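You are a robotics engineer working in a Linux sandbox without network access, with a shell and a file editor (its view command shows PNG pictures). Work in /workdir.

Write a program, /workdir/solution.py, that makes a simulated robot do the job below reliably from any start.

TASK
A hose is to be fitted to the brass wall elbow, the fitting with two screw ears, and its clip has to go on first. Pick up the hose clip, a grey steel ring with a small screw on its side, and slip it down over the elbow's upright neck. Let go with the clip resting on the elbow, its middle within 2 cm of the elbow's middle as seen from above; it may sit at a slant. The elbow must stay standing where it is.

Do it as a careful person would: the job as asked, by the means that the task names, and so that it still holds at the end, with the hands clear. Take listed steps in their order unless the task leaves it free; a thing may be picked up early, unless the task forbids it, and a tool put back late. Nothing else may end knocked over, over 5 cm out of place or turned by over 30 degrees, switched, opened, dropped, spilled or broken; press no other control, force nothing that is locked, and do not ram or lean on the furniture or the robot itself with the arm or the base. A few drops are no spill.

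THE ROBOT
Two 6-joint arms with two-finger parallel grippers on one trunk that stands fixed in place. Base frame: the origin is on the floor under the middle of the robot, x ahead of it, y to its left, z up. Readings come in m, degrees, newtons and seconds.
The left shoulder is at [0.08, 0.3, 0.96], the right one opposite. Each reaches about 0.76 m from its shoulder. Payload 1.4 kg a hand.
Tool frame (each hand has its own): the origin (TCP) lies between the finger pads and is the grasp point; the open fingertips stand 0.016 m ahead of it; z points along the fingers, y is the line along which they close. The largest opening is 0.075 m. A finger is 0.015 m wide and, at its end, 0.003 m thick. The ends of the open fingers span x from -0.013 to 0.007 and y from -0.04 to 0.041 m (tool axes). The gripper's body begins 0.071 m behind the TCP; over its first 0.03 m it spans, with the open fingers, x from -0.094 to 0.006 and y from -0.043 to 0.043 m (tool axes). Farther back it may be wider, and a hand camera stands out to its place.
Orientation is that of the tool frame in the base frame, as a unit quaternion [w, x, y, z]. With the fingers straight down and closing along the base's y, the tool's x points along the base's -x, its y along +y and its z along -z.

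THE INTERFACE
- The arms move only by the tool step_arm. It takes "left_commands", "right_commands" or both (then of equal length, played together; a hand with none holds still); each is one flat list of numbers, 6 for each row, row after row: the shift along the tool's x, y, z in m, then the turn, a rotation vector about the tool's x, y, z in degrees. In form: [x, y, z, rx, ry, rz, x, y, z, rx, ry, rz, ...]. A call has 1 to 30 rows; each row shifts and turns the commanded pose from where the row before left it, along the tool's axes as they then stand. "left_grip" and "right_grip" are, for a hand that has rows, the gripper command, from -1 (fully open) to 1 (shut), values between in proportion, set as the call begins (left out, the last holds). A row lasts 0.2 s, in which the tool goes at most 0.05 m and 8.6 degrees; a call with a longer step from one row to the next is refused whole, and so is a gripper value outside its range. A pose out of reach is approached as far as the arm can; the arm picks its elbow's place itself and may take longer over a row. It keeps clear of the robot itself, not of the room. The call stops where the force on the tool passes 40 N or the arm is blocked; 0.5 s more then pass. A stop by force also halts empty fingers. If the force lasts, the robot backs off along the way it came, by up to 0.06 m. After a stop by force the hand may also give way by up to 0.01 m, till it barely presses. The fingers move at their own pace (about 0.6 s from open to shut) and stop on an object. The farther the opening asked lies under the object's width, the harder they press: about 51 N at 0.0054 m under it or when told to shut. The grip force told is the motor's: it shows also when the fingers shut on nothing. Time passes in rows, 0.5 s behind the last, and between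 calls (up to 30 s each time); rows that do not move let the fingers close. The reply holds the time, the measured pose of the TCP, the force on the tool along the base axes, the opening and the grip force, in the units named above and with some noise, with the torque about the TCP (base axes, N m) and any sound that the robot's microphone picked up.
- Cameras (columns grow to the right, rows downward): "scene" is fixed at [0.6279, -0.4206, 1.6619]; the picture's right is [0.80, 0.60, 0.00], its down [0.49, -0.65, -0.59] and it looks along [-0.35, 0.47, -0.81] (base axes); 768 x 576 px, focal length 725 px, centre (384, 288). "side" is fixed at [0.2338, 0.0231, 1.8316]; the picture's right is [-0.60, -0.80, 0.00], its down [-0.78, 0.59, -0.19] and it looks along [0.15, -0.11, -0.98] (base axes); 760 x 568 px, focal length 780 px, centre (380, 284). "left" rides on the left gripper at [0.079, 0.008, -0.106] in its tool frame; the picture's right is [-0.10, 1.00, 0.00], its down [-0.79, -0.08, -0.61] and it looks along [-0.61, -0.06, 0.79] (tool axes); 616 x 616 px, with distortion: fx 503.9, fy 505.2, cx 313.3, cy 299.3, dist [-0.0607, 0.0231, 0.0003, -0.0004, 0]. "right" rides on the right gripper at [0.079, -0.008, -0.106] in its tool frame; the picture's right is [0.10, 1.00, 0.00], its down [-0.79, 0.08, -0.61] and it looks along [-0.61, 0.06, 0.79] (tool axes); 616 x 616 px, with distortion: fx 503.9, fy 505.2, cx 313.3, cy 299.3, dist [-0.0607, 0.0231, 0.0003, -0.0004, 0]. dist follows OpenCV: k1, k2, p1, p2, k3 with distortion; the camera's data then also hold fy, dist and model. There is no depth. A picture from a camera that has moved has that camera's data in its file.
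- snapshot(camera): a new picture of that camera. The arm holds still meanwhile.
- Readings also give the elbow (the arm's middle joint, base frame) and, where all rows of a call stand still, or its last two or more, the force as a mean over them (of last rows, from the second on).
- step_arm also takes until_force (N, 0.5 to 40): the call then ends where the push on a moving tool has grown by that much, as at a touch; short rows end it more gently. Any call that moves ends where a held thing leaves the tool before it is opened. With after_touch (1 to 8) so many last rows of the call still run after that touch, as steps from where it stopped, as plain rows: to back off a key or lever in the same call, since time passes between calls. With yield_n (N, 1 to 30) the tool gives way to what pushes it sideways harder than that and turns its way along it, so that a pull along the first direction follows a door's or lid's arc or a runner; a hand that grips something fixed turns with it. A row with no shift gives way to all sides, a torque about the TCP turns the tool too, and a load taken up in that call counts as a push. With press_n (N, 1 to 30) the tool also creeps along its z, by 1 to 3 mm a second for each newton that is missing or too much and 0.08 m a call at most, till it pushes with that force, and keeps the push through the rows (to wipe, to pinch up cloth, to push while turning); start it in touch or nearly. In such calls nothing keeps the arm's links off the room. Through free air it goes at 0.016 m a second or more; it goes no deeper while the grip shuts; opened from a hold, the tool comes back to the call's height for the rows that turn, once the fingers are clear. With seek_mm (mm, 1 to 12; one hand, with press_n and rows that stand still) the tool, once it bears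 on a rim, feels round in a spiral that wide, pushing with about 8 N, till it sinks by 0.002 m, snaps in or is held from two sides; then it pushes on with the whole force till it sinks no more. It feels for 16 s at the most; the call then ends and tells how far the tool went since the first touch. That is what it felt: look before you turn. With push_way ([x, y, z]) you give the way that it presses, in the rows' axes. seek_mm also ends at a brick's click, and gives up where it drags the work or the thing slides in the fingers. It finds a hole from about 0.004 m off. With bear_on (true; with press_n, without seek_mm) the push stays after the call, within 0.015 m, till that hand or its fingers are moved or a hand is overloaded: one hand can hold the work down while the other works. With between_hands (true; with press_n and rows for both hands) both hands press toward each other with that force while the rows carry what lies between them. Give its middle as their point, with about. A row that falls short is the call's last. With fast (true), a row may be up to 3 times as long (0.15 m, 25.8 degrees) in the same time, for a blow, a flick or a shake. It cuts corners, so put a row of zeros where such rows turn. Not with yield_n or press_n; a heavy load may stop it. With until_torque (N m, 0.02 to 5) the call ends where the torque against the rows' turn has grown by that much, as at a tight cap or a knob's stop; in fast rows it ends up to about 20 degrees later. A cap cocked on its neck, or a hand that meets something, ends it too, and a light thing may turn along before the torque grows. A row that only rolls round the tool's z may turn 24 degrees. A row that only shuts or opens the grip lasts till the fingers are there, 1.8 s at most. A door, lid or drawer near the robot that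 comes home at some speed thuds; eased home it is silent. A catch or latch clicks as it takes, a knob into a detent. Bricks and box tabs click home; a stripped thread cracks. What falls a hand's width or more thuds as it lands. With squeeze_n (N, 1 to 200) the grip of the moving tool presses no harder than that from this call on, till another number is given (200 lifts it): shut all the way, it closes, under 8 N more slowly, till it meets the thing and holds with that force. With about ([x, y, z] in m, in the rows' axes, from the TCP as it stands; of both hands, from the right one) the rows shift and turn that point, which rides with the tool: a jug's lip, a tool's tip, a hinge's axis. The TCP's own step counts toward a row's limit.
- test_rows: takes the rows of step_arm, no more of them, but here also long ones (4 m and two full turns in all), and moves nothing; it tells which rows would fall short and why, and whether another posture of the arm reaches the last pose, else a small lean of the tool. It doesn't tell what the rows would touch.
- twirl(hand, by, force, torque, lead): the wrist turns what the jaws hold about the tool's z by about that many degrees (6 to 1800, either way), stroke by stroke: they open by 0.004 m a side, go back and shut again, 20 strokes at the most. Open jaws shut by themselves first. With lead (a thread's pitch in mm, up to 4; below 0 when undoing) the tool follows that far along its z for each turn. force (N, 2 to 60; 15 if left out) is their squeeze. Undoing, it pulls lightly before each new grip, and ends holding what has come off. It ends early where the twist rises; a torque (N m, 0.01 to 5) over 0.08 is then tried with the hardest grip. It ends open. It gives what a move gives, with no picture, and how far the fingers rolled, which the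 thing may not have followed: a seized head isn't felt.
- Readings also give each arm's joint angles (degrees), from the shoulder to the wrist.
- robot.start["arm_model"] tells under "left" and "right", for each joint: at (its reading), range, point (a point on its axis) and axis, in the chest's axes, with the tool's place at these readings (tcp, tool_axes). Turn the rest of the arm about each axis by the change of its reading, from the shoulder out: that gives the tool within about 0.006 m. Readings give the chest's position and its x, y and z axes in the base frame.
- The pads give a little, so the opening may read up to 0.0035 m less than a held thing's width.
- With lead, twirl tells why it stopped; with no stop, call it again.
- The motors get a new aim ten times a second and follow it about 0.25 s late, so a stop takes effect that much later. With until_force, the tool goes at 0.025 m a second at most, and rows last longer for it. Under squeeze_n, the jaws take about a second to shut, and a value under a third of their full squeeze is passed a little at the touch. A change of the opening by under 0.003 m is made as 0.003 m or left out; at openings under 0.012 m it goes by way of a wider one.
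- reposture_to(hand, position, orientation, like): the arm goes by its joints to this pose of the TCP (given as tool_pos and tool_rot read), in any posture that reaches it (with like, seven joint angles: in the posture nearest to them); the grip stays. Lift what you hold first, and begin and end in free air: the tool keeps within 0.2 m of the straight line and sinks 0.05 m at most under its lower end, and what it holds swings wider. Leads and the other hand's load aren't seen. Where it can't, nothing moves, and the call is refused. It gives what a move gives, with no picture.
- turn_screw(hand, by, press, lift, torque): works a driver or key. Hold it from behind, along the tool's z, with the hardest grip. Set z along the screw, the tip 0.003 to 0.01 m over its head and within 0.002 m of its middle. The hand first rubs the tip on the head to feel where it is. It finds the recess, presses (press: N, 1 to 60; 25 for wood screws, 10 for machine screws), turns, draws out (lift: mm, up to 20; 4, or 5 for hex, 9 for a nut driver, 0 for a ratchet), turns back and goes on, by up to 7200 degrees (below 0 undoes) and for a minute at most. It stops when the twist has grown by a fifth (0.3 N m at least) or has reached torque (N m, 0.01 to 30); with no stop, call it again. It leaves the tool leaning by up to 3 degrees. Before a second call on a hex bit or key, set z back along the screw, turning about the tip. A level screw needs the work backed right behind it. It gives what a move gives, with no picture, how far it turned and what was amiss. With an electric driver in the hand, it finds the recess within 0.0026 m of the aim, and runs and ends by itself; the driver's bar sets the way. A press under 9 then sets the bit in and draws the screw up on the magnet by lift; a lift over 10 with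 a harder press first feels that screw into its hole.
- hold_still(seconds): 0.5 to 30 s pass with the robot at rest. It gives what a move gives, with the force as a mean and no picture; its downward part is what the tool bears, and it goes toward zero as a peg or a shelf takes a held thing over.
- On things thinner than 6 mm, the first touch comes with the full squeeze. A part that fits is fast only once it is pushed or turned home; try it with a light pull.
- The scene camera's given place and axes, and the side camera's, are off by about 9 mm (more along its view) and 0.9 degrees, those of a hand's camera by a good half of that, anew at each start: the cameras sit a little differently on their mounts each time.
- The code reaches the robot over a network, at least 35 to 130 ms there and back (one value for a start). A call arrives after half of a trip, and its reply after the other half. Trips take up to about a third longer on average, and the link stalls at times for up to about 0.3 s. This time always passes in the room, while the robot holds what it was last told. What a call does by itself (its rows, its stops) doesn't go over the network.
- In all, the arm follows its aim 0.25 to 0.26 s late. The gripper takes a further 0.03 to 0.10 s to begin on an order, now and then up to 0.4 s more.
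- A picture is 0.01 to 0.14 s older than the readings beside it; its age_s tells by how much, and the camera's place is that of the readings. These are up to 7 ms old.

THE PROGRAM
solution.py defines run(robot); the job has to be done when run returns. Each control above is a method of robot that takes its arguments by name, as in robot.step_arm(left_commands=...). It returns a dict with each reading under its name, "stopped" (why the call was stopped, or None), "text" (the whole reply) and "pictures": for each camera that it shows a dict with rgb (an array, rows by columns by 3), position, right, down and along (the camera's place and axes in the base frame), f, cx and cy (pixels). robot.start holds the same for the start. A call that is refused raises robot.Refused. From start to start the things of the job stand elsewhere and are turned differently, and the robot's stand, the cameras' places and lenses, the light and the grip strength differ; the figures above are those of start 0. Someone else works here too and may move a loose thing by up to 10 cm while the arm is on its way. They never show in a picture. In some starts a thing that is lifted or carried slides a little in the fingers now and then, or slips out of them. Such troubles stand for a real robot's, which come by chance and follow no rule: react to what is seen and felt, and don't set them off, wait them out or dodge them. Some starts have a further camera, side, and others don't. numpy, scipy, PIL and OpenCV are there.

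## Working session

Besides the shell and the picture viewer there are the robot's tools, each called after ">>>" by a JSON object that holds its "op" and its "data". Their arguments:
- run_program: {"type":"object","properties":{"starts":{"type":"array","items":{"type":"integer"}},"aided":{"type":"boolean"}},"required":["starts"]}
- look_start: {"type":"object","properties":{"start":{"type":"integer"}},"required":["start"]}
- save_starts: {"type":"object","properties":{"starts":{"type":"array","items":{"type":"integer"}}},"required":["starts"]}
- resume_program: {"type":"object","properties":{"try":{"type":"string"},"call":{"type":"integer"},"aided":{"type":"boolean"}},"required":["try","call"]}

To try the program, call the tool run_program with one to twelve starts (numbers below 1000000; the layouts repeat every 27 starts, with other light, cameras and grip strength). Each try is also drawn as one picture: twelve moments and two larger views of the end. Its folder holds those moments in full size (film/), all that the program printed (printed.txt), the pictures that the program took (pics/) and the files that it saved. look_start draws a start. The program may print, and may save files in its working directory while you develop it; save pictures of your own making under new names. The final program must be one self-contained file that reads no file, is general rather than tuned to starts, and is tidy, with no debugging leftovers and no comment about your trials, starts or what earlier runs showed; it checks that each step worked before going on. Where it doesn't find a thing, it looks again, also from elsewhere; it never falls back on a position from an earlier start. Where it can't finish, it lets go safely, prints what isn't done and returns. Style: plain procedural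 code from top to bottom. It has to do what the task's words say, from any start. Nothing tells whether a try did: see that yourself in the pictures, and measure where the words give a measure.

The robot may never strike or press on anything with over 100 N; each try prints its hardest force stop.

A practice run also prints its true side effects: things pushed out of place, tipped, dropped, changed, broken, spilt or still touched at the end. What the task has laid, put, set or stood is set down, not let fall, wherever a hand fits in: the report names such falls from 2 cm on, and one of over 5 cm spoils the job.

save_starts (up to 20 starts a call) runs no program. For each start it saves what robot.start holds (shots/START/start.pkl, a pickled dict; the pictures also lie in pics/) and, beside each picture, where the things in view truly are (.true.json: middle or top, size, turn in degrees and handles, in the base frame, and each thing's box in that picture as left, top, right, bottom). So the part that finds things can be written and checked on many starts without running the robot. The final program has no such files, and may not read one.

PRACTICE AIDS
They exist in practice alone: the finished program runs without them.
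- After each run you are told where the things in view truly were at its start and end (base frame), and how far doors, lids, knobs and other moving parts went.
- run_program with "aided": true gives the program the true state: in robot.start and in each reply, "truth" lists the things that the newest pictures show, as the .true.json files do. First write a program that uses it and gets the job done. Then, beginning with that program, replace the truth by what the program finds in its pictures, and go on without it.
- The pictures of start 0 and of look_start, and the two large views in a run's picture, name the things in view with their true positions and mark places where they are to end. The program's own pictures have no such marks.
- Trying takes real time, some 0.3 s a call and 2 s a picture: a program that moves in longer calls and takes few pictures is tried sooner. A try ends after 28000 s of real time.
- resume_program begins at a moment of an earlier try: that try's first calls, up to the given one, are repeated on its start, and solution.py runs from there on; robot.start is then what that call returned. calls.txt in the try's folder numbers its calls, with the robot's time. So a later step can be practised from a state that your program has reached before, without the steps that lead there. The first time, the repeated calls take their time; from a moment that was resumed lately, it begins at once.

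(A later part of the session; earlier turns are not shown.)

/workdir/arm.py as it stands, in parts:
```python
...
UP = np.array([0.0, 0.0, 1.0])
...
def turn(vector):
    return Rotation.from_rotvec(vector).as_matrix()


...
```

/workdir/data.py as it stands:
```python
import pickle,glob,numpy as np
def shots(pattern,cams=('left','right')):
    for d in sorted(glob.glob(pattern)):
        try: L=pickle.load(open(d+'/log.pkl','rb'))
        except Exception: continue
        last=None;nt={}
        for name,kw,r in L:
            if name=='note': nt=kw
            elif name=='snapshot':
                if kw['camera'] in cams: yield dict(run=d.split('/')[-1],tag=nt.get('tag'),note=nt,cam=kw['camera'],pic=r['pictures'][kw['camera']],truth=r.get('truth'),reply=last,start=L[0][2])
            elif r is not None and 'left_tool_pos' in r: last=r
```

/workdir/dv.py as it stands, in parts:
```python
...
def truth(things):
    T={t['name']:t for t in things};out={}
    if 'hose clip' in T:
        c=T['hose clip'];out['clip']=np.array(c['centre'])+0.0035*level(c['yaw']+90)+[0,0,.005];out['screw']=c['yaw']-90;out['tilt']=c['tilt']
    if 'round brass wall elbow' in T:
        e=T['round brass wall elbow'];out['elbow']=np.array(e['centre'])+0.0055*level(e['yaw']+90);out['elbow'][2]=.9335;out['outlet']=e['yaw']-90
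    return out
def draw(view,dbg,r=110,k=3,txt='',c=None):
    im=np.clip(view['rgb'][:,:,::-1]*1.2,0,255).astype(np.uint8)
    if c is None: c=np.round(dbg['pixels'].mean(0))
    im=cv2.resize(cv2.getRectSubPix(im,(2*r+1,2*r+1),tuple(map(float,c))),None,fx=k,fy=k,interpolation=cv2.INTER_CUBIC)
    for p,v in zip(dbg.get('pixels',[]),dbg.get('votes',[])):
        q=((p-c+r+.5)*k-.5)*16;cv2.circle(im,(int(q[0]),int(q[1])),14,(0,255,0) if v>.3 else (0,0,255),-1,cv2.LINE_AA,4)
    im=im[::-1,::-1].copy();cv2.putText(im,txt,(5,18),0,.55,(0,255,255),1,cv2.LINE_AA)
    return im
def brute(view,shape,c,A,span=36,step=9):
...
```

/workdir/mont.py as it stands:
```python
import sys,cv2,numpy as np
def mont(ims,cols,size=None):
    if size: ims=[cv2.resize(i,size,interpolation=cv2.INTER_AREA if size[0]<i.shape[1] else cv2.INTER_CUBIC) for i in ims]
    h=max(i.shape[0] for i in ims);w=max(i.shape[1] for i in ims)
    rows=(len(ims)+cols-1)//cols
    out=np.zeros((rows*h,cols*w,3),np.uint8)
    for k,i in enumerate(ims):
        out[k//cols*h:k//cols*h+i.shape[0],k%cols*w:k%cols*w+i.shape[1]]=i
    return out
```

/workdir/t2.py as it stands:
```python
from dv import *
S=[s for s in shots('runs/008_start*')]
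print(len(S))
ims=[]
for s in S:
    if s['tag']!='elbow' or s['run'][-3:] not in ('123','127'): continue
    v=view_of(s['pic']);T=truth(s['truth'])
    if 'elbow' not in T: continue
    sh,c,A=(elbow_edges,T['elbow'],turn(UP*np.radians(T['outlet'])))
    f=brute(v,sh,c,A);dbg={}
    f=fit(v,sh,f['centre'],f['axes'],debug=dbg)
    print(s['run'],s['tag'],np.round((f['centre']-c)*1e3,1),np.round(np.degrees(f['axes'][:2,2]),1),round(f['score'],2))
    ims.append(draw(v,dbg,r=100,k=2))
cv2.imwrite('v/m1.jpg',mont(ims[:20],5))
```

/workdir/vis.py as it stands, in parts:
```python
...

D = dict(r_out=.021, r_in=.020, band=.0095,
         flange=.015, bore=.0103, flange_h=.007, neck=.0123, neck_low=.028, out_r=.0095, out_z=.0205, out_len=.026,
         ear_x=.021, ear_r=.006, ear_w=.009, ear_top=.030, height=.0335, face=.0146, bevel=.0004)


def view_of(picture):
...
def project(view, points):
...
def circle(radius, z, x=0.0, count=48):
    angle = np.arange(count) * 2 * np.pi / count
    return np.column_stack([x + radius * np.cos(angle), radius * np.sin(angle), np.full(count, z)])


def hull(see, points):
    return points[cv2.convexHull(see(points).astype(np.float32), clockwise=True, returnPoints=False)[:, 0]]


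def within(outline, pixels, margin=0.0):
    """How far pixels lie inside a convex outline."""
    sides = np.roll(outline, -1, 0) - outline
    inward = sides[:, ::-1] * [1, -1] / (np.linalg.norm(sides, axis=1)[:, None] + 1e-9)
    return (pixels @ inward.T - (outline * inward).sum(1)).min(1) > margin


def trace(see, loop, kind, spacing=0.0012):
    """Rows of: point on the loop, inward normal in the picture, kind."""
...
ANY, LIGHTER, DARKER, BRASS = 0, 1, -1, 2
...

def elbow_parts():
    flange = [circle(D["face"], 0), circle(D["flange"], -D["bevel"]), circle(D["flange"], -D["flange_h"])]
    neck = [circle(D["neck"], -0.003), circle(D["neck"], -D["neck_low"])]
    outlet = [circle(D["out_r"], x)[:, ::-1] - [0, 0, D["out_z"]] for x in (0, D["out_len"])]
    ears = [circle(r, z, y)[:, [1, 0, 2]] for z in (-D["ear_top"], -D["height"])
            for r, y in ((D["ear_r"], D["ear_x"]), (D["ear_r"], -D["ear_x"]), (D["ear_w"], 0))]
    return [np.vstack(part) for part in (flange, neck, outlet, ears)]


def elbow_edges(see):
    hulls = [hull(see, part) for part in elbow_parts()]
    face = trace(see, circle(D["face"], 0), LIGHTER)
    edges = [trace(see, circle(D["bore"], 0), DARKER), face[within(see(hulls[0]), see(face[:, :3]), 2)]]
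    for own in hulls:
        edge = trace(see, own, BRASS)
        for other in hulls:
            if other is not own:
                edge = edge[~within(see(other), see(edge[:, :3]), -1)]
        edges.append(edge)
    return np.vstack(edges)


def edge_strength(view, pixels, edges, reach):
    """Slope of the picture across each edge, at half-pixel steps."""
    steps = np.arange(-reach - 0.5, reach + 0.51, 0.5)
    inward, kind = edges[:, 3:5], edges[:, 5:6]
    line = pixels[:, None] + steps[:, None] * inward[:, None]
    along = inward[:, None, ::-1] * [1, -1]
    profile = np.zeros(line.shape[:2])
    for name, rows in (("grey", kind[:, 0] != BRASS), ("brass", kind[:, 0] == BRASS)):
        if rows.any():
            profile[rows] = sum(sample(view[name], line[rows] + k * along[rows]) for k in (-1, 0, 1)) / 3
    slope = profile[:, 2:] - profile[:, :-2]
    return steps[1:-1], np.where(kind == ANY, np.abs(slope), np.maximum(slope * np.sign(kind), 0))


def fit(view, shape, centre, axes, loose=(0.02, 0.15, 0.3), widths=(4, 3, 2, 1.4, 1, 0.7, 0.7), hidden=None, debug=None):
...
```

View /workdir/v/m1.jpg

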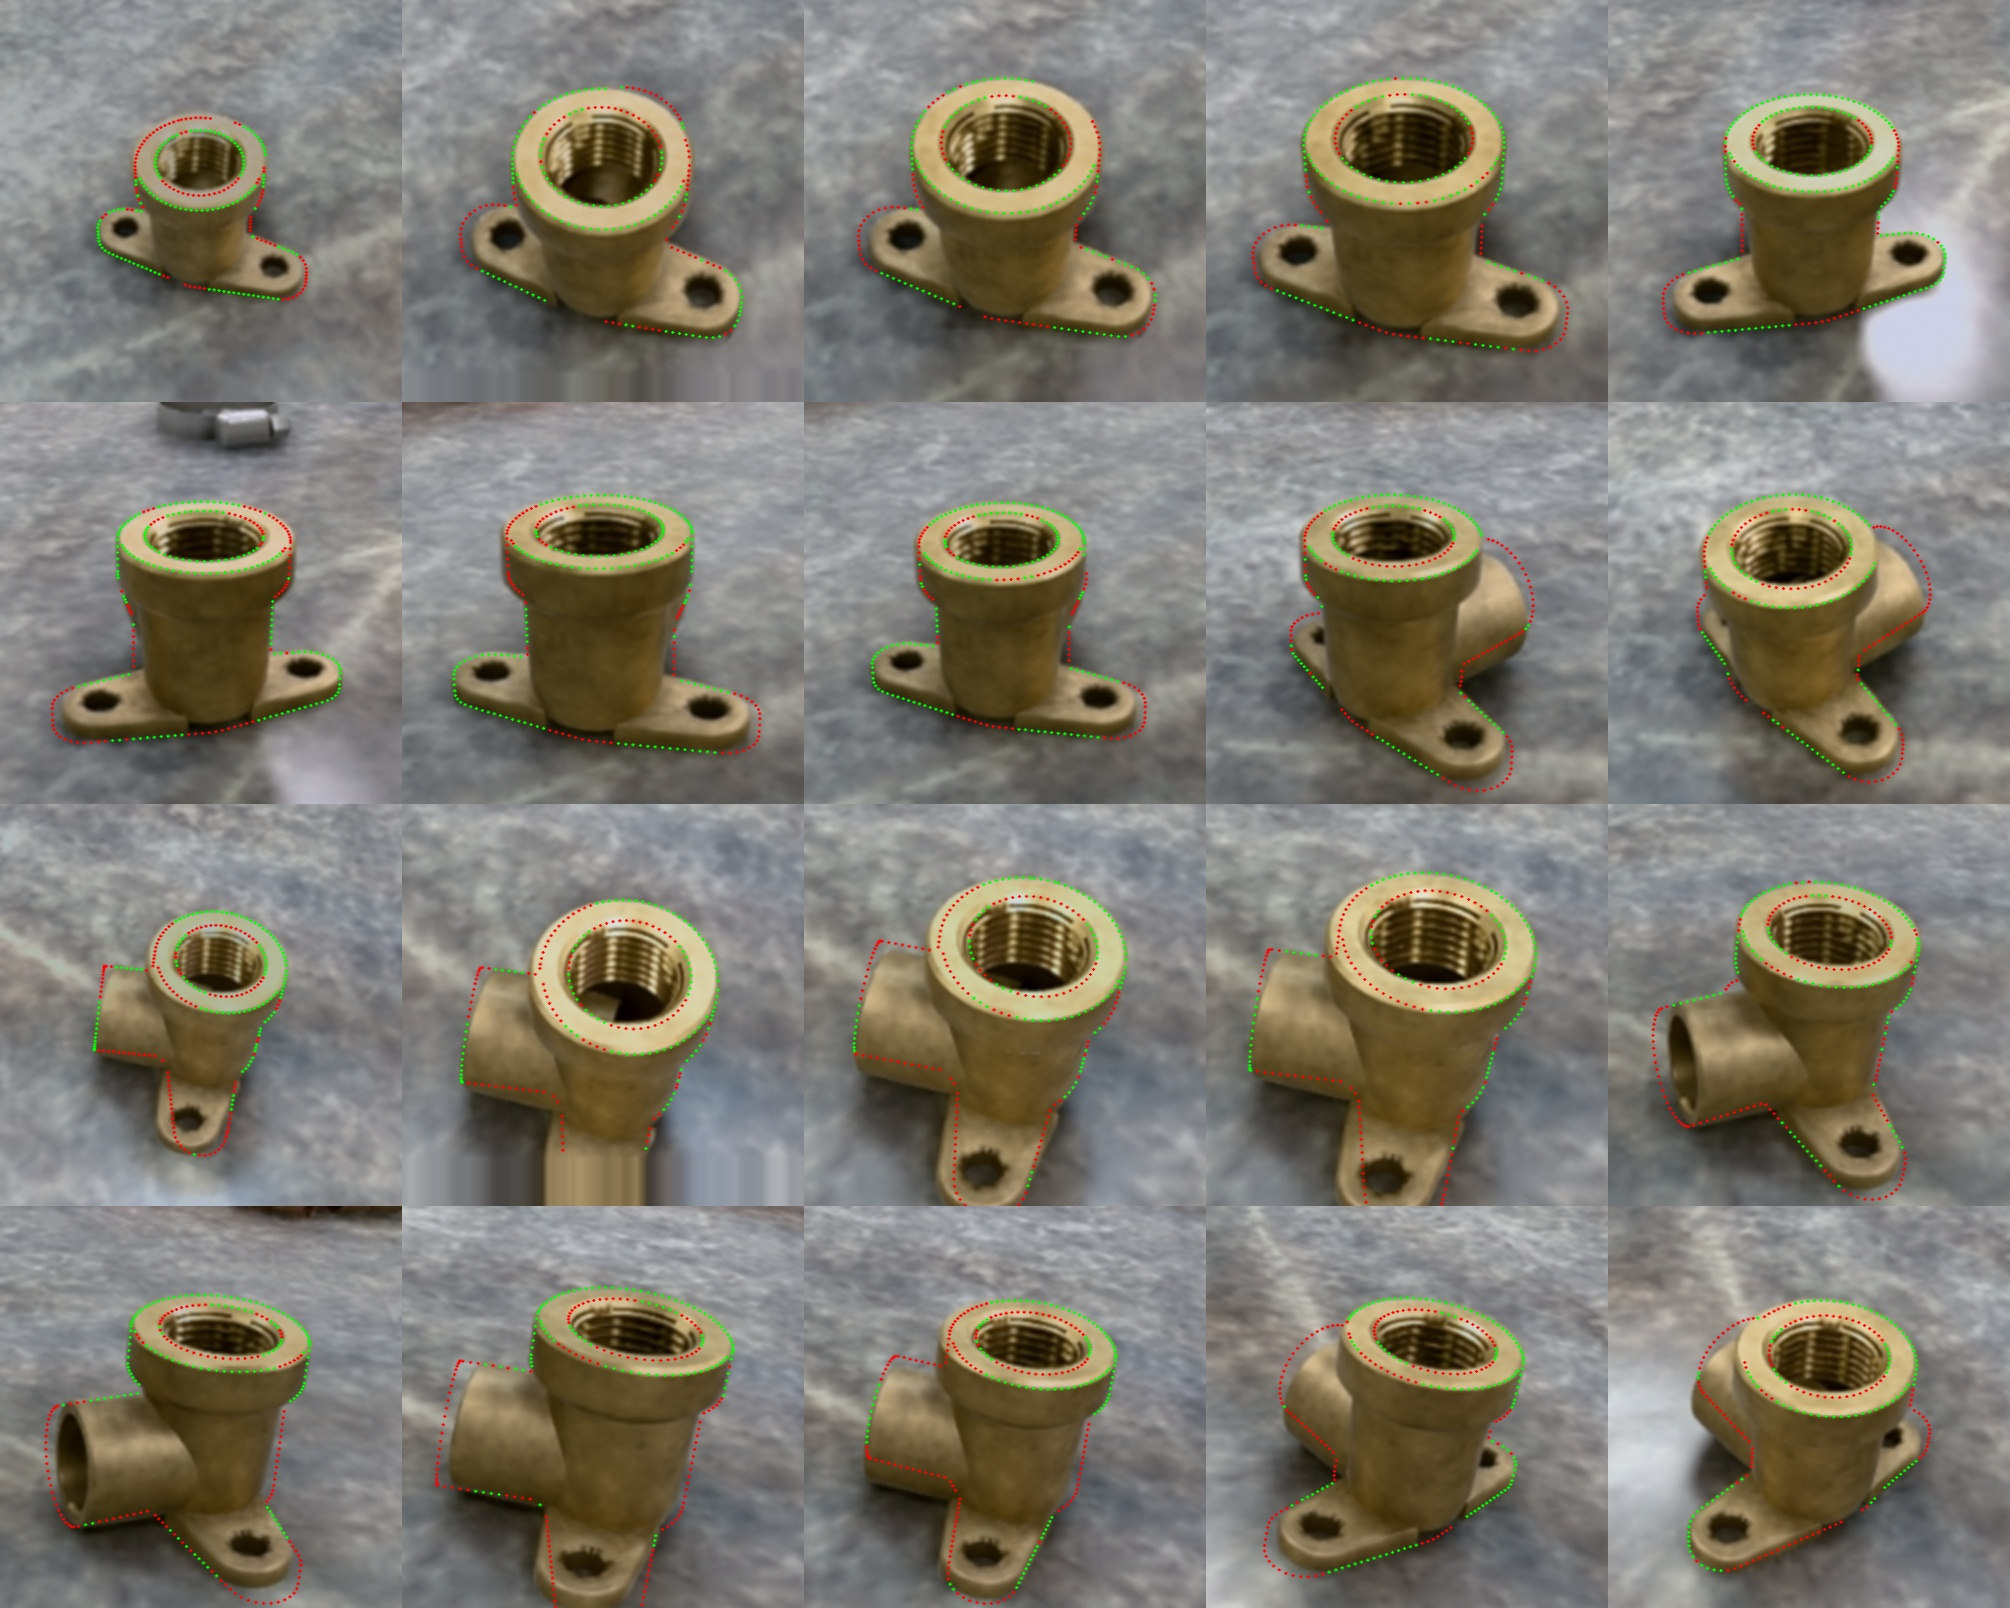

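```bash
cd /workdir && python - <<'E'
import json,glob,numpy as np
S={}
for f in sorted(glob.glob('shots/*/pics/*scene.true.json')):
    d=json.load(open(f))
    d=d if isinstance(d,list) else d.get('things',d)
    for t in d:
        if t['name'] in('hose clip','round brass wall elbow'): S.setdefault(t['name'],[]).append(tuple(t['size'])+(t['centre'][2],))
for k,v in S.items(): print(k,len(v),set(v))
print(t)
E
cat > t3.py <<'E'
from dv import *
S=[s for s in shots('runs/008_start*') if s['tag']=='elbow']
ims=[]
for s in S[20:]:
    v=view_of(s['pic']);T=truth(s['truth'])
    if 'elbow' not in T: continue
    c=project(v,T['elbow']-[0,0,.015])
    ims.append(draw(v,{},r=100,k=2,c=c))
cv2.imwrite('v/m1.jpg',mont(ims[::2],5))
E
OMP_NUM_THREADS=1 python t3.py
```

```text
hose clip 40 {(0.042, 0.049, 0.012, 0.906)}
round brass wall elbow 40 {(0.054, 0.041, 0.034, 0.917)}
{'name': 'copper coupling', 'centre': [0.775, -0.066, 0.909], 'size': [0.027, 0.017, 0.017], 'yaw': -112.0, 'tilt': 0, 'foot_top_z': [0.9, 0.917]}
```

View /workdir/v/m1.jpg

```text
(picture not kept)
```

```bash
cd /workdir && python - <<'E'
import re
s=open('vis.py').read()
a=s.index('def elbow_parts');b=s.index('def edge_strength')
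s=s[:a]+'''def elbow_parts():
    flange = [circle(D["face"], 0), circle(D["flange"], -D["bevel"]), circle(D["flange"], -D["flange_h"])]
    neck = [circle(D["neck"], -0.003), circle(D["neck"], -D["neck_low"]), circle(D["foot"], -0.031)]
    outlet = [circle(D["out_r"], x)[:, ::-1] - [0, 0, D["out_z"]] for x in (0, D["out_len"])]
    ears = [circle(r, z, y)[:, [1, 0, 2]] + [D["ear_off"], 0, 0] for z in (-D["ear_top"], -D["height"])
            for r, y in ((D["ear_r"], 0.027 - D["ear_r"]), (D["ear_r"], D["ear_r"] - 0.027), (D["ear_w"], 0))]
    return [np.vstack(part) for part in (flange, neck, outlet, ears)]


def elbow_edges(see):
    hulls = [hull(see, part) for part in elbow_parts()]
    face = trace(see, circle(D["face"], 0), LIGHTER)
    edges = [trace(see, circle(D["bore"], 0), DARKER), face[within(see(hulls[0]), see(face[:, :3]), 2)]]
    holes = [circle(D["hole_r"], -D["ear_top"]) + [D["ear_off"], y, 0] for y in (D["hole"], -D["hole"])]
    for own, loop, kind in [(own, own, BRASS) for own in hulls] + [(hulls[3], hole, DARKER) for hole in holes]:
        edge = trace(see, loop, kind)
        for other in hulls:
            if other is not own:
                edge = edge[~within(see(other), see(edge[:, :3]), -1)]
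        edges.append(edge)
    return np.vstack(edges)


'''+s[b:]
s=re.sub(r'D = dict\(.*?\)\n','''D = dict(r_out=.021, r_in=.020, band=.0095,
         flange=.0158, bore=.0105, flange_h=.008, neck=.0122, neck_low=.022, foot=.0105, out_r=.0095, out_z=.0215, out_len=.0255,
         ear_r=.006, ear_w=.009, ear_top=.030, height=.0335, face=.015, bevel=.0007, ear_off=0.0, hole=.0205, hole_r=.0027)
''',s,count=1,flags=re.S)
open('vis.py','w').write(s)
E
cat > cal.py <<'E'
from dv import *
import sys,pickle
from scipy.spatial import cKDTree
what=sys.argv[1]
sh=elbow_edges if what=='elbow' else clip_edges
keys=[k for k in D if (k in('r_in','band'))==(what=='clip') and k!='r_out']
V=[]
for s in shots('runs/008_start*'):
    if s['tag']!=what: continue
    v=view_of(s['pic']);T=truth(s['truth']);del v['rgb']
    if what not in T: continue
    c,A=T[what],turn(UP*np.radians(T['outlet' if what=='elbow' else 'screw']))
    f=brute(v,sh,c,A,span=36,step=12)
    if f: V.append([v,f,s['run'],c])
for it in range(10):
    H=np.zeros((len(keys),)*2);g=np.zeros(len(keys));sc=[]
    for e in V:
        v,f=e[:2];dbg={}
        f=fit(v,sh,f['centre'],f['axes'],debug=dbg,widths=(3,2,2) if it<4 else (2,1.4,1,1) if it<7 else (1.4,1,.7,.7),loose=(.1,1,1));e[1]=f;sc.append(f['score'])
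        see=lambda p:project(v,f['centre']+p@f['axes'].T)
        E=dbg['edges'];P=see(E[:,:3]);JD=[]
        def off():
            E2=sh(see);P2=see(E2[:,:3]);d,i=cKDTree(np.c_[P2,E2[:,3:]*8]).query(np.c_[P,E[:,3:]*8])
            return ((P2[i]-P)*E2[i,3:5]).sum(1)
        for k in keys:
            D[k]+=1e-4;a=off();D[k]-=2e-4;b=off();D[k]+=1e-4
            JD.append(np.clip((a-b)/2e-4,-8000,8000))
        JD=np.array(JD).T;J=dbg['J'];w=dbg['w'];r=dbg['res']
        Hi=np.linalg.inv(J.T*w@J+np.eye(6));B=JD.T*w@J
        H+=JD.T*w@JD-B@Hi@B.T;g+=JD.T@(w*r)-B@Hi@(J.T@(w*r))
    dx=np.linalg.solve(H+np.eye(len(keys))/.0002**2,g)*1.5
    for k,d in zip(keys,dx): D[k]+=d
    print(round(np.mean(sc),3),{k:round(float(D[k])*1e3,2) for k in keys},flush=True)
pickle.dump([(e[1],e[2],e[3]) for e in V],open('v/cal_%s.pkl'%what,'wb'))
E
export OMP_NUM_THREADS=1; (python cal.py elbow > v/ce.txt &  python cal.py clip > v/cc.txt; wait); cat v/ce.txt v/cc.txt
```

```text
0.614 {'flange': 16.02, 'bore': 10.63, 'flange_h': 7.16, 'neck': 12.01, 'neck_low': 21.98, 'foot': 10.8, 'out_r': 10.09, 'out_z': 22.87, 'out_len': 25.41, 'ear_r': 7.22, 'ear_w': 9.81, 'ear_top': 30.45, 'height': 33.62, 'face': 15.96, 'bevel': -0.44, 'ear_off': -0.21, 'hole': 20.16, 'hole_r': 3.47}
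0.703 {'flange': 15.96, 'bore': 10.48, 'flange_h': 7.05, 'neck': 11.96, 'neck_low': 21.88, 'foot': 10.54, 'out_r': 10.49, 'out_z': 22.42, 'out_len': 25.34, 'ear_r': 7.16, 'ear_w': 9.67, 'ear_top': 29.8, 'height': 33.09, 'face': 16.03, 'bevel': -0.71, 'ear_off': 0.12, 'hole': 20.13, 'hole_r': 3.52}
0.727 {'flange': 15.78, 'bore': 10.42, 'flange_h': 7.22, 'neck': 11.93, 'neck_low': 21.79, 'foot': 10.3, 'out_r': 10.35, 'out_z': 22.13, 'out_len': 25.33, 'ear_r': 7.16, 'ear_w': 9.7, 'ear_top': 29.66, 'height': 32.94, 'face': 16.16, 'bevel': -0.99, 'ear_off': 0.15, 'hole': 20.11, 'hole_r': 3.53}
0.727 {'flange': 15.72, 'bore': 10.35, 'flange_h': 7.32, 'neck': 11.94, 'neck_low': 21.7, 'foot': 10.31, 'out_r': 10.38, 'out_z': 22.25, 'out_len': 25.29, 'ear_r': 7.17, 'ear_w': 9.65, 'ear_top': 29.74, 'height': 32.96, 'face': 16.17, 'bevel': -0.85, 'ear_off': 0.09, 'hole': 20.09, 'hole_r': 3.52}
0.677 {'flange': 15.65, 'bore': 10.35, 'flange_h': 7.39, 'neck': 11.95, 'neck_low': 21.47, 'foot': 10.33, 'out_r': 10.41, 'out_z': 22.1, 'out_len': 25.34, 'ear_r': 6.96, 'ear_w': 10.08, 'ear_top': 29.58, 'height': 32.95, 'face': 16.32, 'bevel': -1.2, 'ear_off': 0.14, 'hole': 20.12, 'hole_r': 3.46}
0.671 {'flange': 15.62, 'bore': 10.32, 'flange_h': 7.48, 'neck': 11.97, 'neck_low': 21.31, 'foot': 10.55, 'out_r': 10.4, 'out_z': 22.26, 'out_len': 25.32, 'ear_r': 6.92, 'ear_w': 10.18, 'ear_top': 29.71, 'height': 33.05, 'face': 16.27, 'bevel': -1.01, 'ear_off': 0.1, 'hole': 20.08, 'hole_r': 3.48}
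0.684 {'flange': 15.67, 'bore': 10.31, 'flange_h': 7.36, 'neck': 11.99, 'neck_low': 21.1, 'foot': 10.53, 'out_r': 10.41, 'out_z': 22.25, 'out_len': 25.31, 'ear_r': 6.91, 'ear_w': 10.21, 'ear_top': 29.69, 'height': 33.03, 'face': 16.27, 'bevel': -0.99, 'ear_off': 0.1, 'hole': 20.09, 'hole_r': 3.46}
0.639 {'flange': 15.65, 'bore': 10.3, 'flange_h': 7.39, 'neck': 12.0, 'neck_low': 20.79, 'foot': 10.55, 'out_r': 10.39, 'out_z': 22.13, 'out_len': 25.32, 'ear_r': 6.89, 'ear_w': 10.24, 'ear_top': 29.61, 'height': 32.94, 'face': 16.26, 'bevel': -1.12, 'ear_off': 0.12, 'hole': 20.1, 'hole_r': 3.44}
0.632 {'flange': 15.65, 'bore': 10.31, 'flange_h': 7.38, 'neck': 11.99, 'neck_low': 20.55, 'foot': 10.57, 'out_r': 10.38, 'out_z': 22.13, 'out_len': 25.32, 'ear_r': 6.9, 'ear_w': 10.25, 'ear_top': 29.62, 'height': 32.93, 'face': 16.26, 'bevel': -1.11, 'ear_off': 0.13, 'hole': 20.1, 'hole_r': 3.43}
0.633 {'flange': 15.64, 'bore': 10.31, 'flange_h': 7.4, 'neck': 11.99, 'neck_low': 20.35, 'foot': 10.58, 'out_r': 10.39, 'out_z': 22.13, 'out_len': 25.31, 'ear_r': 6.9, 'ear_w': 10.25, 'ear_top': 29.62, 'height': 32.93, 'face': 16.26, 'bevel': -1.11, 'ear_off': 0.13, 'hole': 20.1, 'hole_r': 3.42}
0.726 {'r_in': 20.1, 'band': 9.09}
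0.743 {'r_in': 20.06, 'band': 8.89}
0.748 {'r_in': 20.07, 'band': 8.84}
0.749 {'r_in': 20.06, 'band': 8.82}
0.707 {'r_in': 20.01, 'band': 8.5}
0.716 {'r_in': 20.03, 'band': 8.56}
0.716 {'r_in': 20.02, 'band': 8.55}
0.689 {'r_in': 20.01, 'band': 8.53}
0.689 {'r_in': 20.01, 'band': 8.53}
0.689 {'r_in': 20.01, 'band': 8.53}
```

```bash
cd /workdir && python - <<'E'
import re
s=open('vis.py').read()
s=re.sub(r'D = dict\(.*?\)\n','''D = dict(r_out=.021, r_in=.020, band=.0086,
         flange=.016, bore=.0105, flange_h=.008, neck=.012, neck_low=.022, foot=.0105, out_r=.0104, out_z=.0228, out_len=.0252,
         ear_r=.0069, ear_w=.0102, ear_top=.030, height=.0335, face=.0153, hole=.0201, hole_r=.0034)
''',s,count=1,flags=re.S)
s=s.replace('-D["bevel"]','D["face"] - D["flange"]').replace(' + [D["ear_off"], 0, 0]','').replace('[D["ear_off"], y, 0]','[0, y, 0]')
open('vis.py','w').write(s)
E
export OMP_NUM_THREADS=1; python cal.py elbow | tail -5; python t2.py
```

```text
0.677 {'flange': 15.27, 'bore': 10.28, 'flange_h': 8.05, 'neck': 11.97, 'neck_low': 21.43, 'foot': 10.65, 'out_r': 10.41, 'out_z': 22.41, 'out_len': 25.27, 'ear_r': 6.92, 'ear_w': 10.16, 'ear_top': 29.77, 'height': 33.09, 'face': 16.33, 'hole': 20.09, 'hole_r': 3.46}
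0.678 {'flange': 15.26, 'bore': 10.29, 'flange_h': 8.07, 'neck': 12.0, 'neck_low': 21.26, 'foot': 10.56, 'out_r': 10.41, 'out_z': 22.4, 'out_len': 25.28, 'ear_r': 6.91, 'ear_w': 10.19, 'ear_top': 29.75, 'height': 33.09, 'face': 16.35, 'hole': 20.1, 'hole_r': 3.47}
0.624 {'flange': 15.2, 'bore': 10.25, 'flange_h': 8.12, 'neck': 12.01, 'neck_low': 20.97, 'foot': 10.66, 'out_r': 10.4, 'out_z': 22.39, 'out_len': 25.28, 'ear_r': 6.89, 'ear_w': 10.24, 'ear_top': 29.76, 'height': 33.07, 'face': 16.33, 'hole': 20.09, 'hole_r': 3.42}
0.627 {'flange': 15.17, 'bore': 10.24, 'flange_h': 8.16, 'neck': 12.01, 'neck_low': 20.75, 'foot': 10.66, 'out_r': 10.4, 'out_z': 22.38, 'out_len': 25.27, 'ear_r': 6.91, 'ear_w': 10.24, 'ear_top': 29.77, 'height': 33.04, 'face': 16.32, 'hole': 20.1, 'hole_r': 3.41}
0.628 {'flange': 15.16, 'bore': 10.25, 'flange_h': 8.16, 'neck': 12.02, 'neck_low': 20.57, 'foot': 10.68, 'out_r': 10.4, 'out_z': 22.39, 'out_len': 25.27, 'ear_r': 6.91, 'ear_w': 10.25, 'ear_top': 29.78, 'height': 33.06, 'face': 16.33, 'hole': 20.11, 'hole_r': 3.42}
124
008_start123 elbow [13.5 -6.3 -3.5] [-4.  -0.5] 0.47
008_start123 elbow [14.4 -2.6 -3.9] [-2.8 -1.2] 0.49
008_start123 elbow [11.7 -2.5 -1.4] [-2.9 -0.9] 0.47
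008_start123 elbow [10.6 -3.8 -0.6] [-2.9 -0.8] 0.42
008_start123 elbow [12.1 -9.1 -0.2] [-4.1  0.1] 0.53
008_start123 elbow [12.1 -9.9  2.1] [-5.  -0.3] 0.51
008_start123 elbow [11.7 -4.8  2.4] [-3.6 -2.2] 0.49
008_start123 elbow [12.9 -4.8  2.4] [-3.6 -2.3] 0.46
008_start123 elbow [7.8 0.5 1.2] [-1.6 -3.5] 0.45
008_start123 elbow [ 7.7  1.5 -0.9] [-3.  -3.1] 0.44
008_start127 elbow [-0.2  3.7 -2.5] [ 0.1 -4.1] 0.49
008_start127 elbow [-1.6  5.4 -0.2] [-0.6 -4.1] 0.44
008_start127 elbow [-0.2  4.9  0.2] [-0.  -3.7] 0.44
008_start127 elbow [0.7 4.1 0.5] [-0.  -3.7] 0.42
008_start127 elbow [ 5.8  0.2 -0.3] [-2.  -3.2] 0.46
008_start127 elbow [ 7.4  0.7 -0.1] [-1.1 -3.6] 0.43
008_start127 elbow [ 3.7  4.4 -0.6] [ 2.4 -3.7] 0.44
008_start127 elbow [ 2.9  4.5 -1.5] [ 1.  -5.2] 0.41
008_start127 elbow [-3.4  5.3  0. ] [ 4.3 -2.9] 0.42
008_start127 elbow [-4.2  7.7 -2. ] [ 3.8 -3.2] 0.47
```

View /workdir/v/m1.jpg

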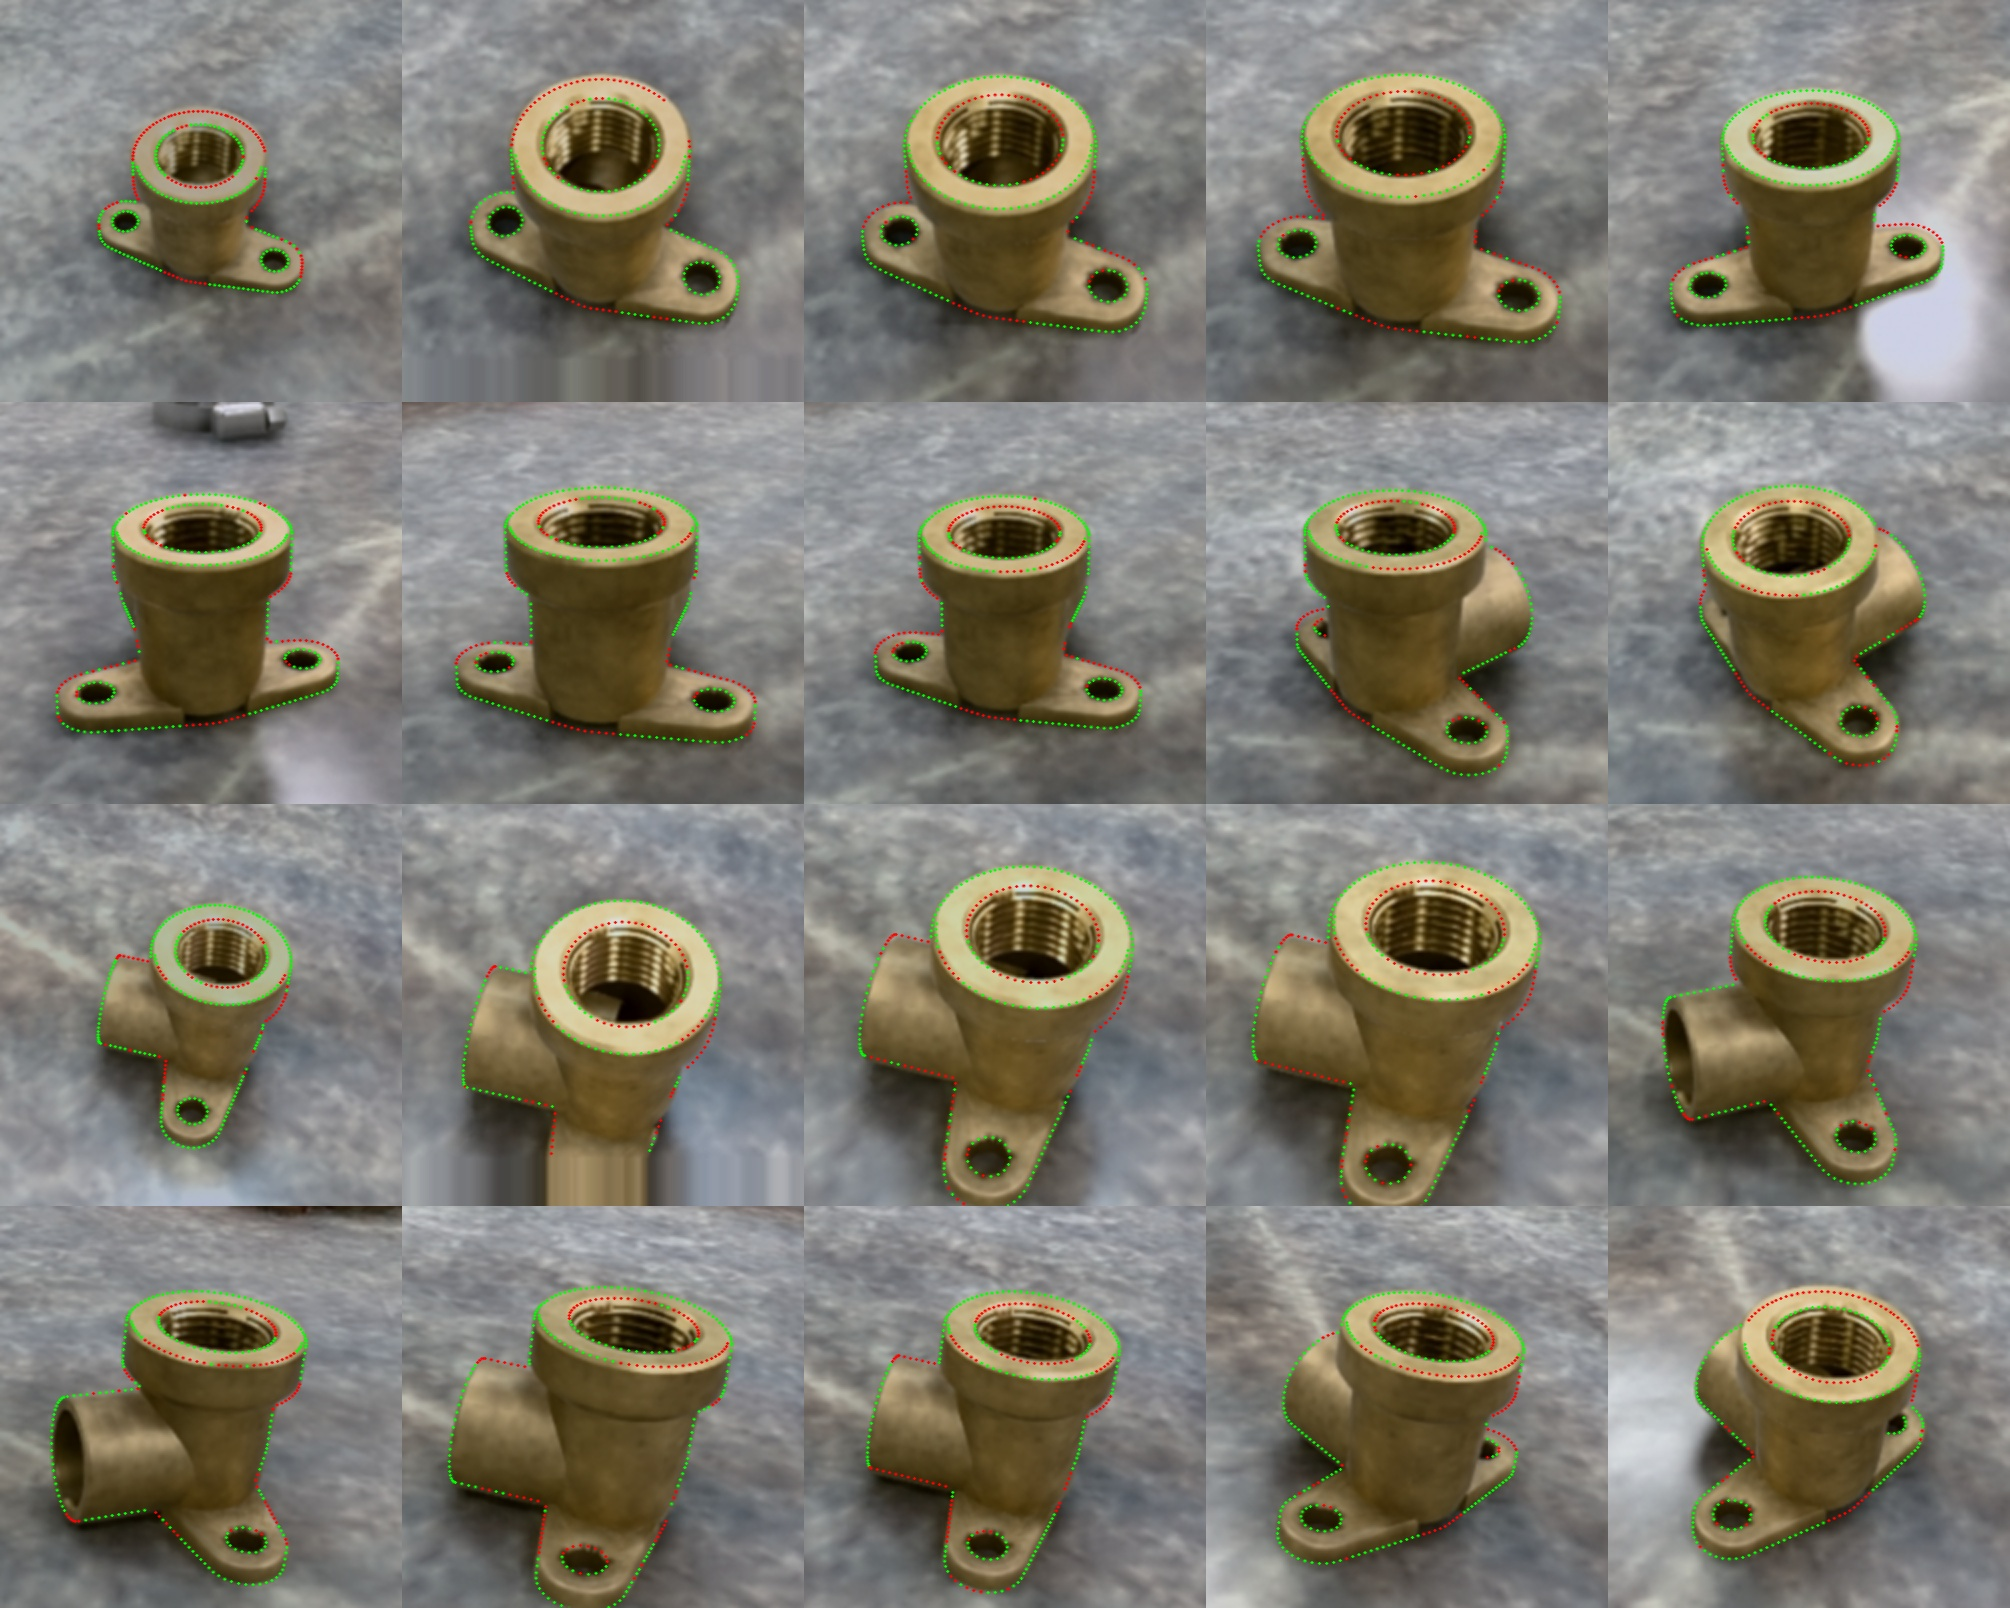

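```bash
cd /workdir && python - <<'E'
import re
s=open('vis.py').read()
s=re.sub(r'D = dict\(.*?\)\n','''D = dict(r_out=.021, r_in=.020, band=.0086,
         flange=.0163, bore=.0103, bore_z=0.0003, flange_h=.008, neck=.012, neck_low=.0206, foot=.0107, out_r=.0104, out_z=.0224, out_len=.0253,
         ear_r=.0069, ear_w=.0102, ear_top=.0298, height=.0331, under=.0152, hole=.0201, hole_r=.0034)
''',s,count=1,flags=re.S)
s=s.replace('[circle(D["face"], 0), circle(D["flange"], D["face"] - D["flange"]), circle(D["flange"], -D["flange_h"])]','[circle(D["flange"], 0), circle(D["under"], -D["flange_h"])]').replace('circle(D["face"], 0)','circle(D["flange"], 0)').replace('circle(D["bore"], 0)','circle(D["bore"], D["bore_z"])')
open('vis.py','w').write(s)
E
export OMP_NUM_THREADS=1; python cal.py elbow | tail -3; python - <<'E'
import pickle,numpy as np
for w in('elbow','clip'):
  for f,run,c in pickle.load(open('v/cal_%s.pkl'%w,'rb')):
    print(w,run[-3:],np.round((f['centre']-c)*1e3,1),np.round(np.degrees(f['axes'][:2,2]),1),round(f['score'],2),round(f['share'],2))
E
```

```text
0.619 {'flange': 16.26, 'bore': 10.21, 'bore_z': -0.35, 'flange_h': 7.54, 'neck': 12.1, 'neck_low': 19.62, 'foot': 10.85, 'out_r': 10.46, 'out_z': 22.98, 'out_len': 25.38, 'ear_r': 6.93, 'ear_w': 10.29, 'ear_top': 30.29, 'height': 33.49, 'under': 15.71, 'hole': 20.07, 'hole_r': 3.39}
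0.621 {'flange': 16.27, 'bore': 10.23, 'bore_z': -0.35, 'flange_h': 7.5, 'neck': 12.11, 'neck_low': 19.35, 'foot': 10.88, 'out_r': 10.46, 'out_z': 22.98, 'out_len': 25.37, 'ear_r': 6.94, 'ear_w': 10.29, 'ear_top': 30.3, 'height': 33.48, 'under': 15.74, 'hole': 20.07, 'hole_r': 3.39}
0.622 {'flange': 16.27, 'bore': 10.22, 'bore_z': -0.36, 'flange_h': 7.49, 'neck': 12.12, 'neck_low': 19.14, 'foot': 10.9, 'out_r': 10.46, 'out_z': 22.98, 'out_len': 25.37, 'ear_r': 6.94, 'ear_w': 10.29, 'ear_top': 30.3, 'height': 33.48, 'under': 15.75, 'hole': 20.07, 'hole_r': 3.39}
elbow 123 [13.3 -6.1 -2.5] [-3.2 -0.9] 0.58 1.0
elbow 123 [13.8 -2.3 -3.2] [-3.2 -1. ] 0.63 1.0
elbow 123 [12.8 -3.2 -3.1] [-3.1 -0.9] 0.62 1.0
elbow 123 [11.8 -4.5 -2.2] [-3.2 -0.9] 0.6 1.0
elbow 123 [ 12.9 -10.3  -1.5] [-4.1  0.3] 0.65 1.0
elbow 123 [ 13.1 -11.6   0.8] [-5.1  0.1] 0.59 1.0
elbow 123 [13.2 -5.6  1.1] [-3.9 -1.9] 0.56 1.0
elbow 123 [14.4 -5.6  1.2] [-3.8 -2. ] 0.6 1.0
elbow 123 [ 9.6  0.8 -0.1] [-1.6 -3. ] 0.6 1.0
elbow 123 [10.   2.1 -2.9] [-1.6 -2. ] 0.66 1.0
elbow 127 [ 2.   5.  -4.7] [ 2.1 -2.9] 0.66 1.0
elbow 127 [-0.1  6.4 -2.2] [ 2.2 -2.7] 0.69 0.8
elbow 127 [ 1.7  6.  -1.8] [ 1.9 -2.7] 0.64 1.0
elbow 127 [ 2.4  5.2 -1.2] [ 2.  -2.9] 0.65 1.0
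elbow 127 [ 7.7  0.2 -1.5] [ 0.2 -2.7] 0.61 1.0
elbow 127 [ 8.9  0.6 -1.1] [-0.  -3.4] 0.58 1.0
elbow 127 [ 4.9  5.1 -1.7] [ 2.2 -4. ] 0.56 1.0
elbow 127 [ 4.2  5.3 -2.5] [ 2.4 -4.1] 0.61 1.0
elbow 127 [-2.8  6.8 -1.2] [ 4.3 -3.1] 0.61 1.0
elbow 127 [-4.3  7.9 -1.4] [ 3.5 -2.3] 0.65 1.0
elbow 128 [  4.8   2.6 -15.9] [ 0.9 -1.5] 0.65 1.0
elbow 128 [  4.5   1.3 -14.5] [ 0.9 -1.3] 0.69 0.78
elbow 128 [  4.4   2.  -13.6] [ 1.2 -1. ] 0.66 0.87
elbow 128 [  5.4   0.2 -12.7] [ 0.9 -1.4] 0.62 1.0
elbow 128 [  5.8  -3.7 -13.9] [ 0.7 -0.9] 0.66 1.0
elbow 128 [  8.4  -4.6 -13.6] [ 0.5 -0.9] 0.61 1.0
elbow 128 [  9.3   0.2 -13.4] [ 0.8 -1.6] 0.59 1.0
elbow 128 [  9.2   0.9 -14. ] [ 1.  -1.7] 0.65 1.0
elbow 128 [  6.6   6.5 -12.3] [ 1.7 -2. ] 0.62 1.0
elbow 128 [  3.5   6.1 -13.3] [ 1.6 -1.7] 0.67 1.0
elbow 130 [ 2.3 15.9  4.3] [-1.2 -2. ] 0.7 1.0
elbow 130 [ 2.3 12.8  3.7] [-1.2 -2.1] 0.72 1.0
elbow 130 [ 1.3 12.7  4. ] [-1.3 -1.9] 0.71 1.0
elbow 130 [ 1.  12.3  4.4] [-1.3 -2.1] 0.68 1.0
elbow 130 [ 3.4 12.1  4.5] [-0.9 -1.7] 0.66 1.0
elbow 130 [ 2.6 12.   6.1] [-1.  -1.4] 0.59 1.0
elbow 130 [ 1.5 11.1  7.9] [-1.8 -1.7] 0.59 1.0
elbow 130 [ 1.9 12.2  8.2] [-1.6 -1.7] 0.64 1.0
elbow 130 [-0.8 10.2  7.5] [-2.1 -2.1] 0.63 1.0
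elbow 130 [-1.9 13.1  4.3] [-1.4 -2.4] 0.71 1.0
elbow 130 [-2.6 13.6  0.9] [-0.7 -2.5] 0.7 1.0
elbow 133 [-7.2 -0.1  7.5] [0.6 2.7] 0.64 1.0
elbow 133 [-9.1 -2.1  8. ] [0.6 2.9] 0.66 0.88
elbow 133 [-9.1 -1.4  8.8] [0.5 2.8] 0.63 1.0
elbow 133 [-8.3 -0.1  9.3] [0.5 2.7] 0.61 1.0
elbow 133 [-7.3  7.   8.2] [2.2 2.4] 0.62 1.0
elbow 133 [-7.7  7.9  7. ] [2.5 2.9] 0.57 1.0
elbow 133 [-9.5  0.3  7. ] [0.7 3.7] 0.52 1.0
elbow 133 [-9.5 -0.1  6.6] [0.8 3.6] 0.59 1.0
elbow 133 [-6.7 -5.3  6.7] [-1.3  3.5] 0.58 1.0
elbow 133 [-4.2 -1.8  8.8] [-1.   2.8] 0.66 1.0
elbow 133 [-3.5 -1.   9.6] [-0.6  1.8] 0.68 1.0
elbow 135 [-2.7 -0.5  5.1] [-1.6  0.5] 0.55 1.0
elbow 135 [-5.9 -1.5  4.3] [-1.2  0.5] 0.61 0.86
elbow 135 [-6.4 -2.3  5. ] [-1.4  0.4] 0.6 1.0
elbow 135 [-6.4 -2.5  5.6] [-1.5  0.3] 0.56 1.0
elbow 135 [-4.2  4.6  3.8] [-0.5  0.4] 0.59 1.0
elbow 135 [-3.8  4.2  1.9] [-0.2  0.8] 0.52 1.0
elbow 135 [-5.9 -2.2  4.8] [-1.1  1.3] 0.5 1.0
elbow 135 [-4.9 -1.   4.4] [-1.   1.3] 0.55 1.0
elbow 135 [-3.9 -6.   5.8] [-2.1  1. ] 0.55 1.0
elbow 135 [-2.5 -4.1  6.1] [-2.1  0.2] 0.64 1.0
clip 123 [-6.9 -8.7 -1.3] [4.4 0.7] 0.5 1.0
clip 123 [  0.2 -11.6   0.2] [2.8 0.3] 0.52 1.0
clip 123 [ -0.7 -12.1  -1. ] [2.8 0.3] 0.5 1.0
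clip 123 [ 3.7 -9.7  1.1] [ 1.5 -1.1] 0.48 1.0
clip 127 [ 0.5  4.  -3. ] [ 1.2 -5.2] 0.75 1.0
clip 127 [ 0.9  6.  -1.6] [ 1.3 -5.1] 0.82 0.93
clip 127 [ 1.6  4.6 -1.5] [ 1.3 -5.1] 0.8 1.0
clip 127 [ 1.9  6.8 -0.9] [ 3.  -4.7] 0.81 0.55
clip 127 [ 5.3  1.4 -2.4] [ 1.8 -4. ] 0.72 1.0
clip 127 [ 7.3 -0.1 -2. ] [ 1.3 -4.3] 0.63 1.0
clip 127 [ 4.5  4.1 -2.6] [ 3.1 -5.4] 0.69 1.0
clip 127 [ 3.5  4.2 -2.8] [ 3.1 -5.4] 0.66 1.0
clip 127 [-1.9  6.9 -1.1] [ 5.  -5.4] 0.48 1.0
clip 127 [-1.2  7.8 -1.3] [ 4.3 -4.4] 0.74 1.0
clip 127 [-1.9  5.6 -1.6] [ 3.7 -3.4] 0.78 1.0
clip 128 [ -0.3   1.5 -12.5] [1.9 1.2] 0.73 1.0
clip 128 [  0.5   1.  -11.2] [2.1 1.2] 0.83 0.93
clip 128 [  1.4  -0.3 -11.2] [2.1 1.3] 0.84 0.86
clip 128 [  1.6  -0.7 -11.3] [2.3 1.2] 0.8 1.0
clip 128 [  1.2  -2.5 -13.6] [1.2 1.4] 0.76 1.0
clip 128 [  4.1  -4.8 -12.6] [1.  1.3] 0.81 1.0
clip 128 [  4.6   0.1 -12.1] [1.4 1. ] 0.8 1.0
clip 128 [  3.9   1.4 -12.1] [1.4 1. ] 0.76 1.0
clip 128 [  2.4   3.7 -10.1] [1.8 0.8] 0.56 1.0
clip 128 [  0.3   4.  -10.8] [1.8 1. ] 0.78 1.0
clip 128 [ -1.9   0.8 -10.5] [1.4 1.3] 0.77 1.0
clip 130 [ 0.7 13.7  7. ] [-2.7  0.6] 0.75 1.0
clip 130 [ 1.3 11.9  5.3] [-2.7  0.5] 0.79 1.0
clip 130 [ 0.8 11.   5.7] [-2.7  0.4] 0.81 1.0
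clip 130 [-15.5   1.4  25.4] [ 8.8 -9.6] 0.16 1.0
clip 130 [ 1.9 11.8  6.1] [-2.9  0.1] 0.74 1.0
clip 130 [1.8 9.9 6.6] [-2.8  0.3] 0.79 1.0
clip 130 [0.8 6.7 8.6] [-3.5  0.5] 0.71 1.0
clip 130 [0.9 7.9 9.4] [-3.6  0.6] 0.72 1.0
clip 130 [-0.6  5.   9. ] [-4.   0.6] 0.59 1.0
clip 130 [-0.3  8.9  6.5] [-3.8 -0. ] 0.77 1.0
clip 133 [-11.5   3.4  11.2] [3.4 4. ] 0.6 1.0
clip 133 [-13.3   1.3  11. ] [3.4 3.9] 0.73 0.69
clip 133 [-11.3   2.8  12.1] [3.2 3.9] 0.74 1.0
clip 133 [-11.8   2.7  11.9] [3.3 4. ] 0.76 1.0
clip 133 [-8.4 11.9 10.7] [4.6 3. ] 0.74 1.0
clip 133 [-8.5 13.   8.9] [5.2 3.1] 0.71 1.0
clip 133 [-12.8   3.4   9. ] [3.9 4.7] 0.65 1.0
clip 133 [-13.5   3.    9.1] [3.9 4.7] 0.65 1.0
clip 133 [-12.2  -4.3   8.4] [2.  5.1] 0.62 1.0
clip 133 [-9.4 -1.  10.7] [2.  4.2] 0.7 1.0
clip 135 [10.3  7.3  5.7] [-0.7  1.5] 0.63 1.0
clip 135 [9.6 8.1 4.5] [-0.5  1.6] 0.78 1.0
clip 135 [8.6 8.  4.9] [-0.6  1.7] 0.76 1.0
clip 135 [7.9 7.9 5.3] [-0.6  1.7] 0.77 1.0
clip 135 [9.1 4.9 6.2] [-0.4  1.6] 0.77 1.0
clip 135 [8.5 5.3 7.9] [-0.4  1.5] 0.7 1.0
clip 135 [7.6 5.9 8.4] [-0.5  1.4] 0.54 1.0
clip 135 [7.9 5.3 9. ] [-0.5  1.4] 0.54 1.0
clip 135 [5.1 6.4 7.1] [-0.7  1.4] 0.4 1.0
clip 135 [5.3 9.5 4.2] [-0.5  1.5] 0.64 1.0
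```

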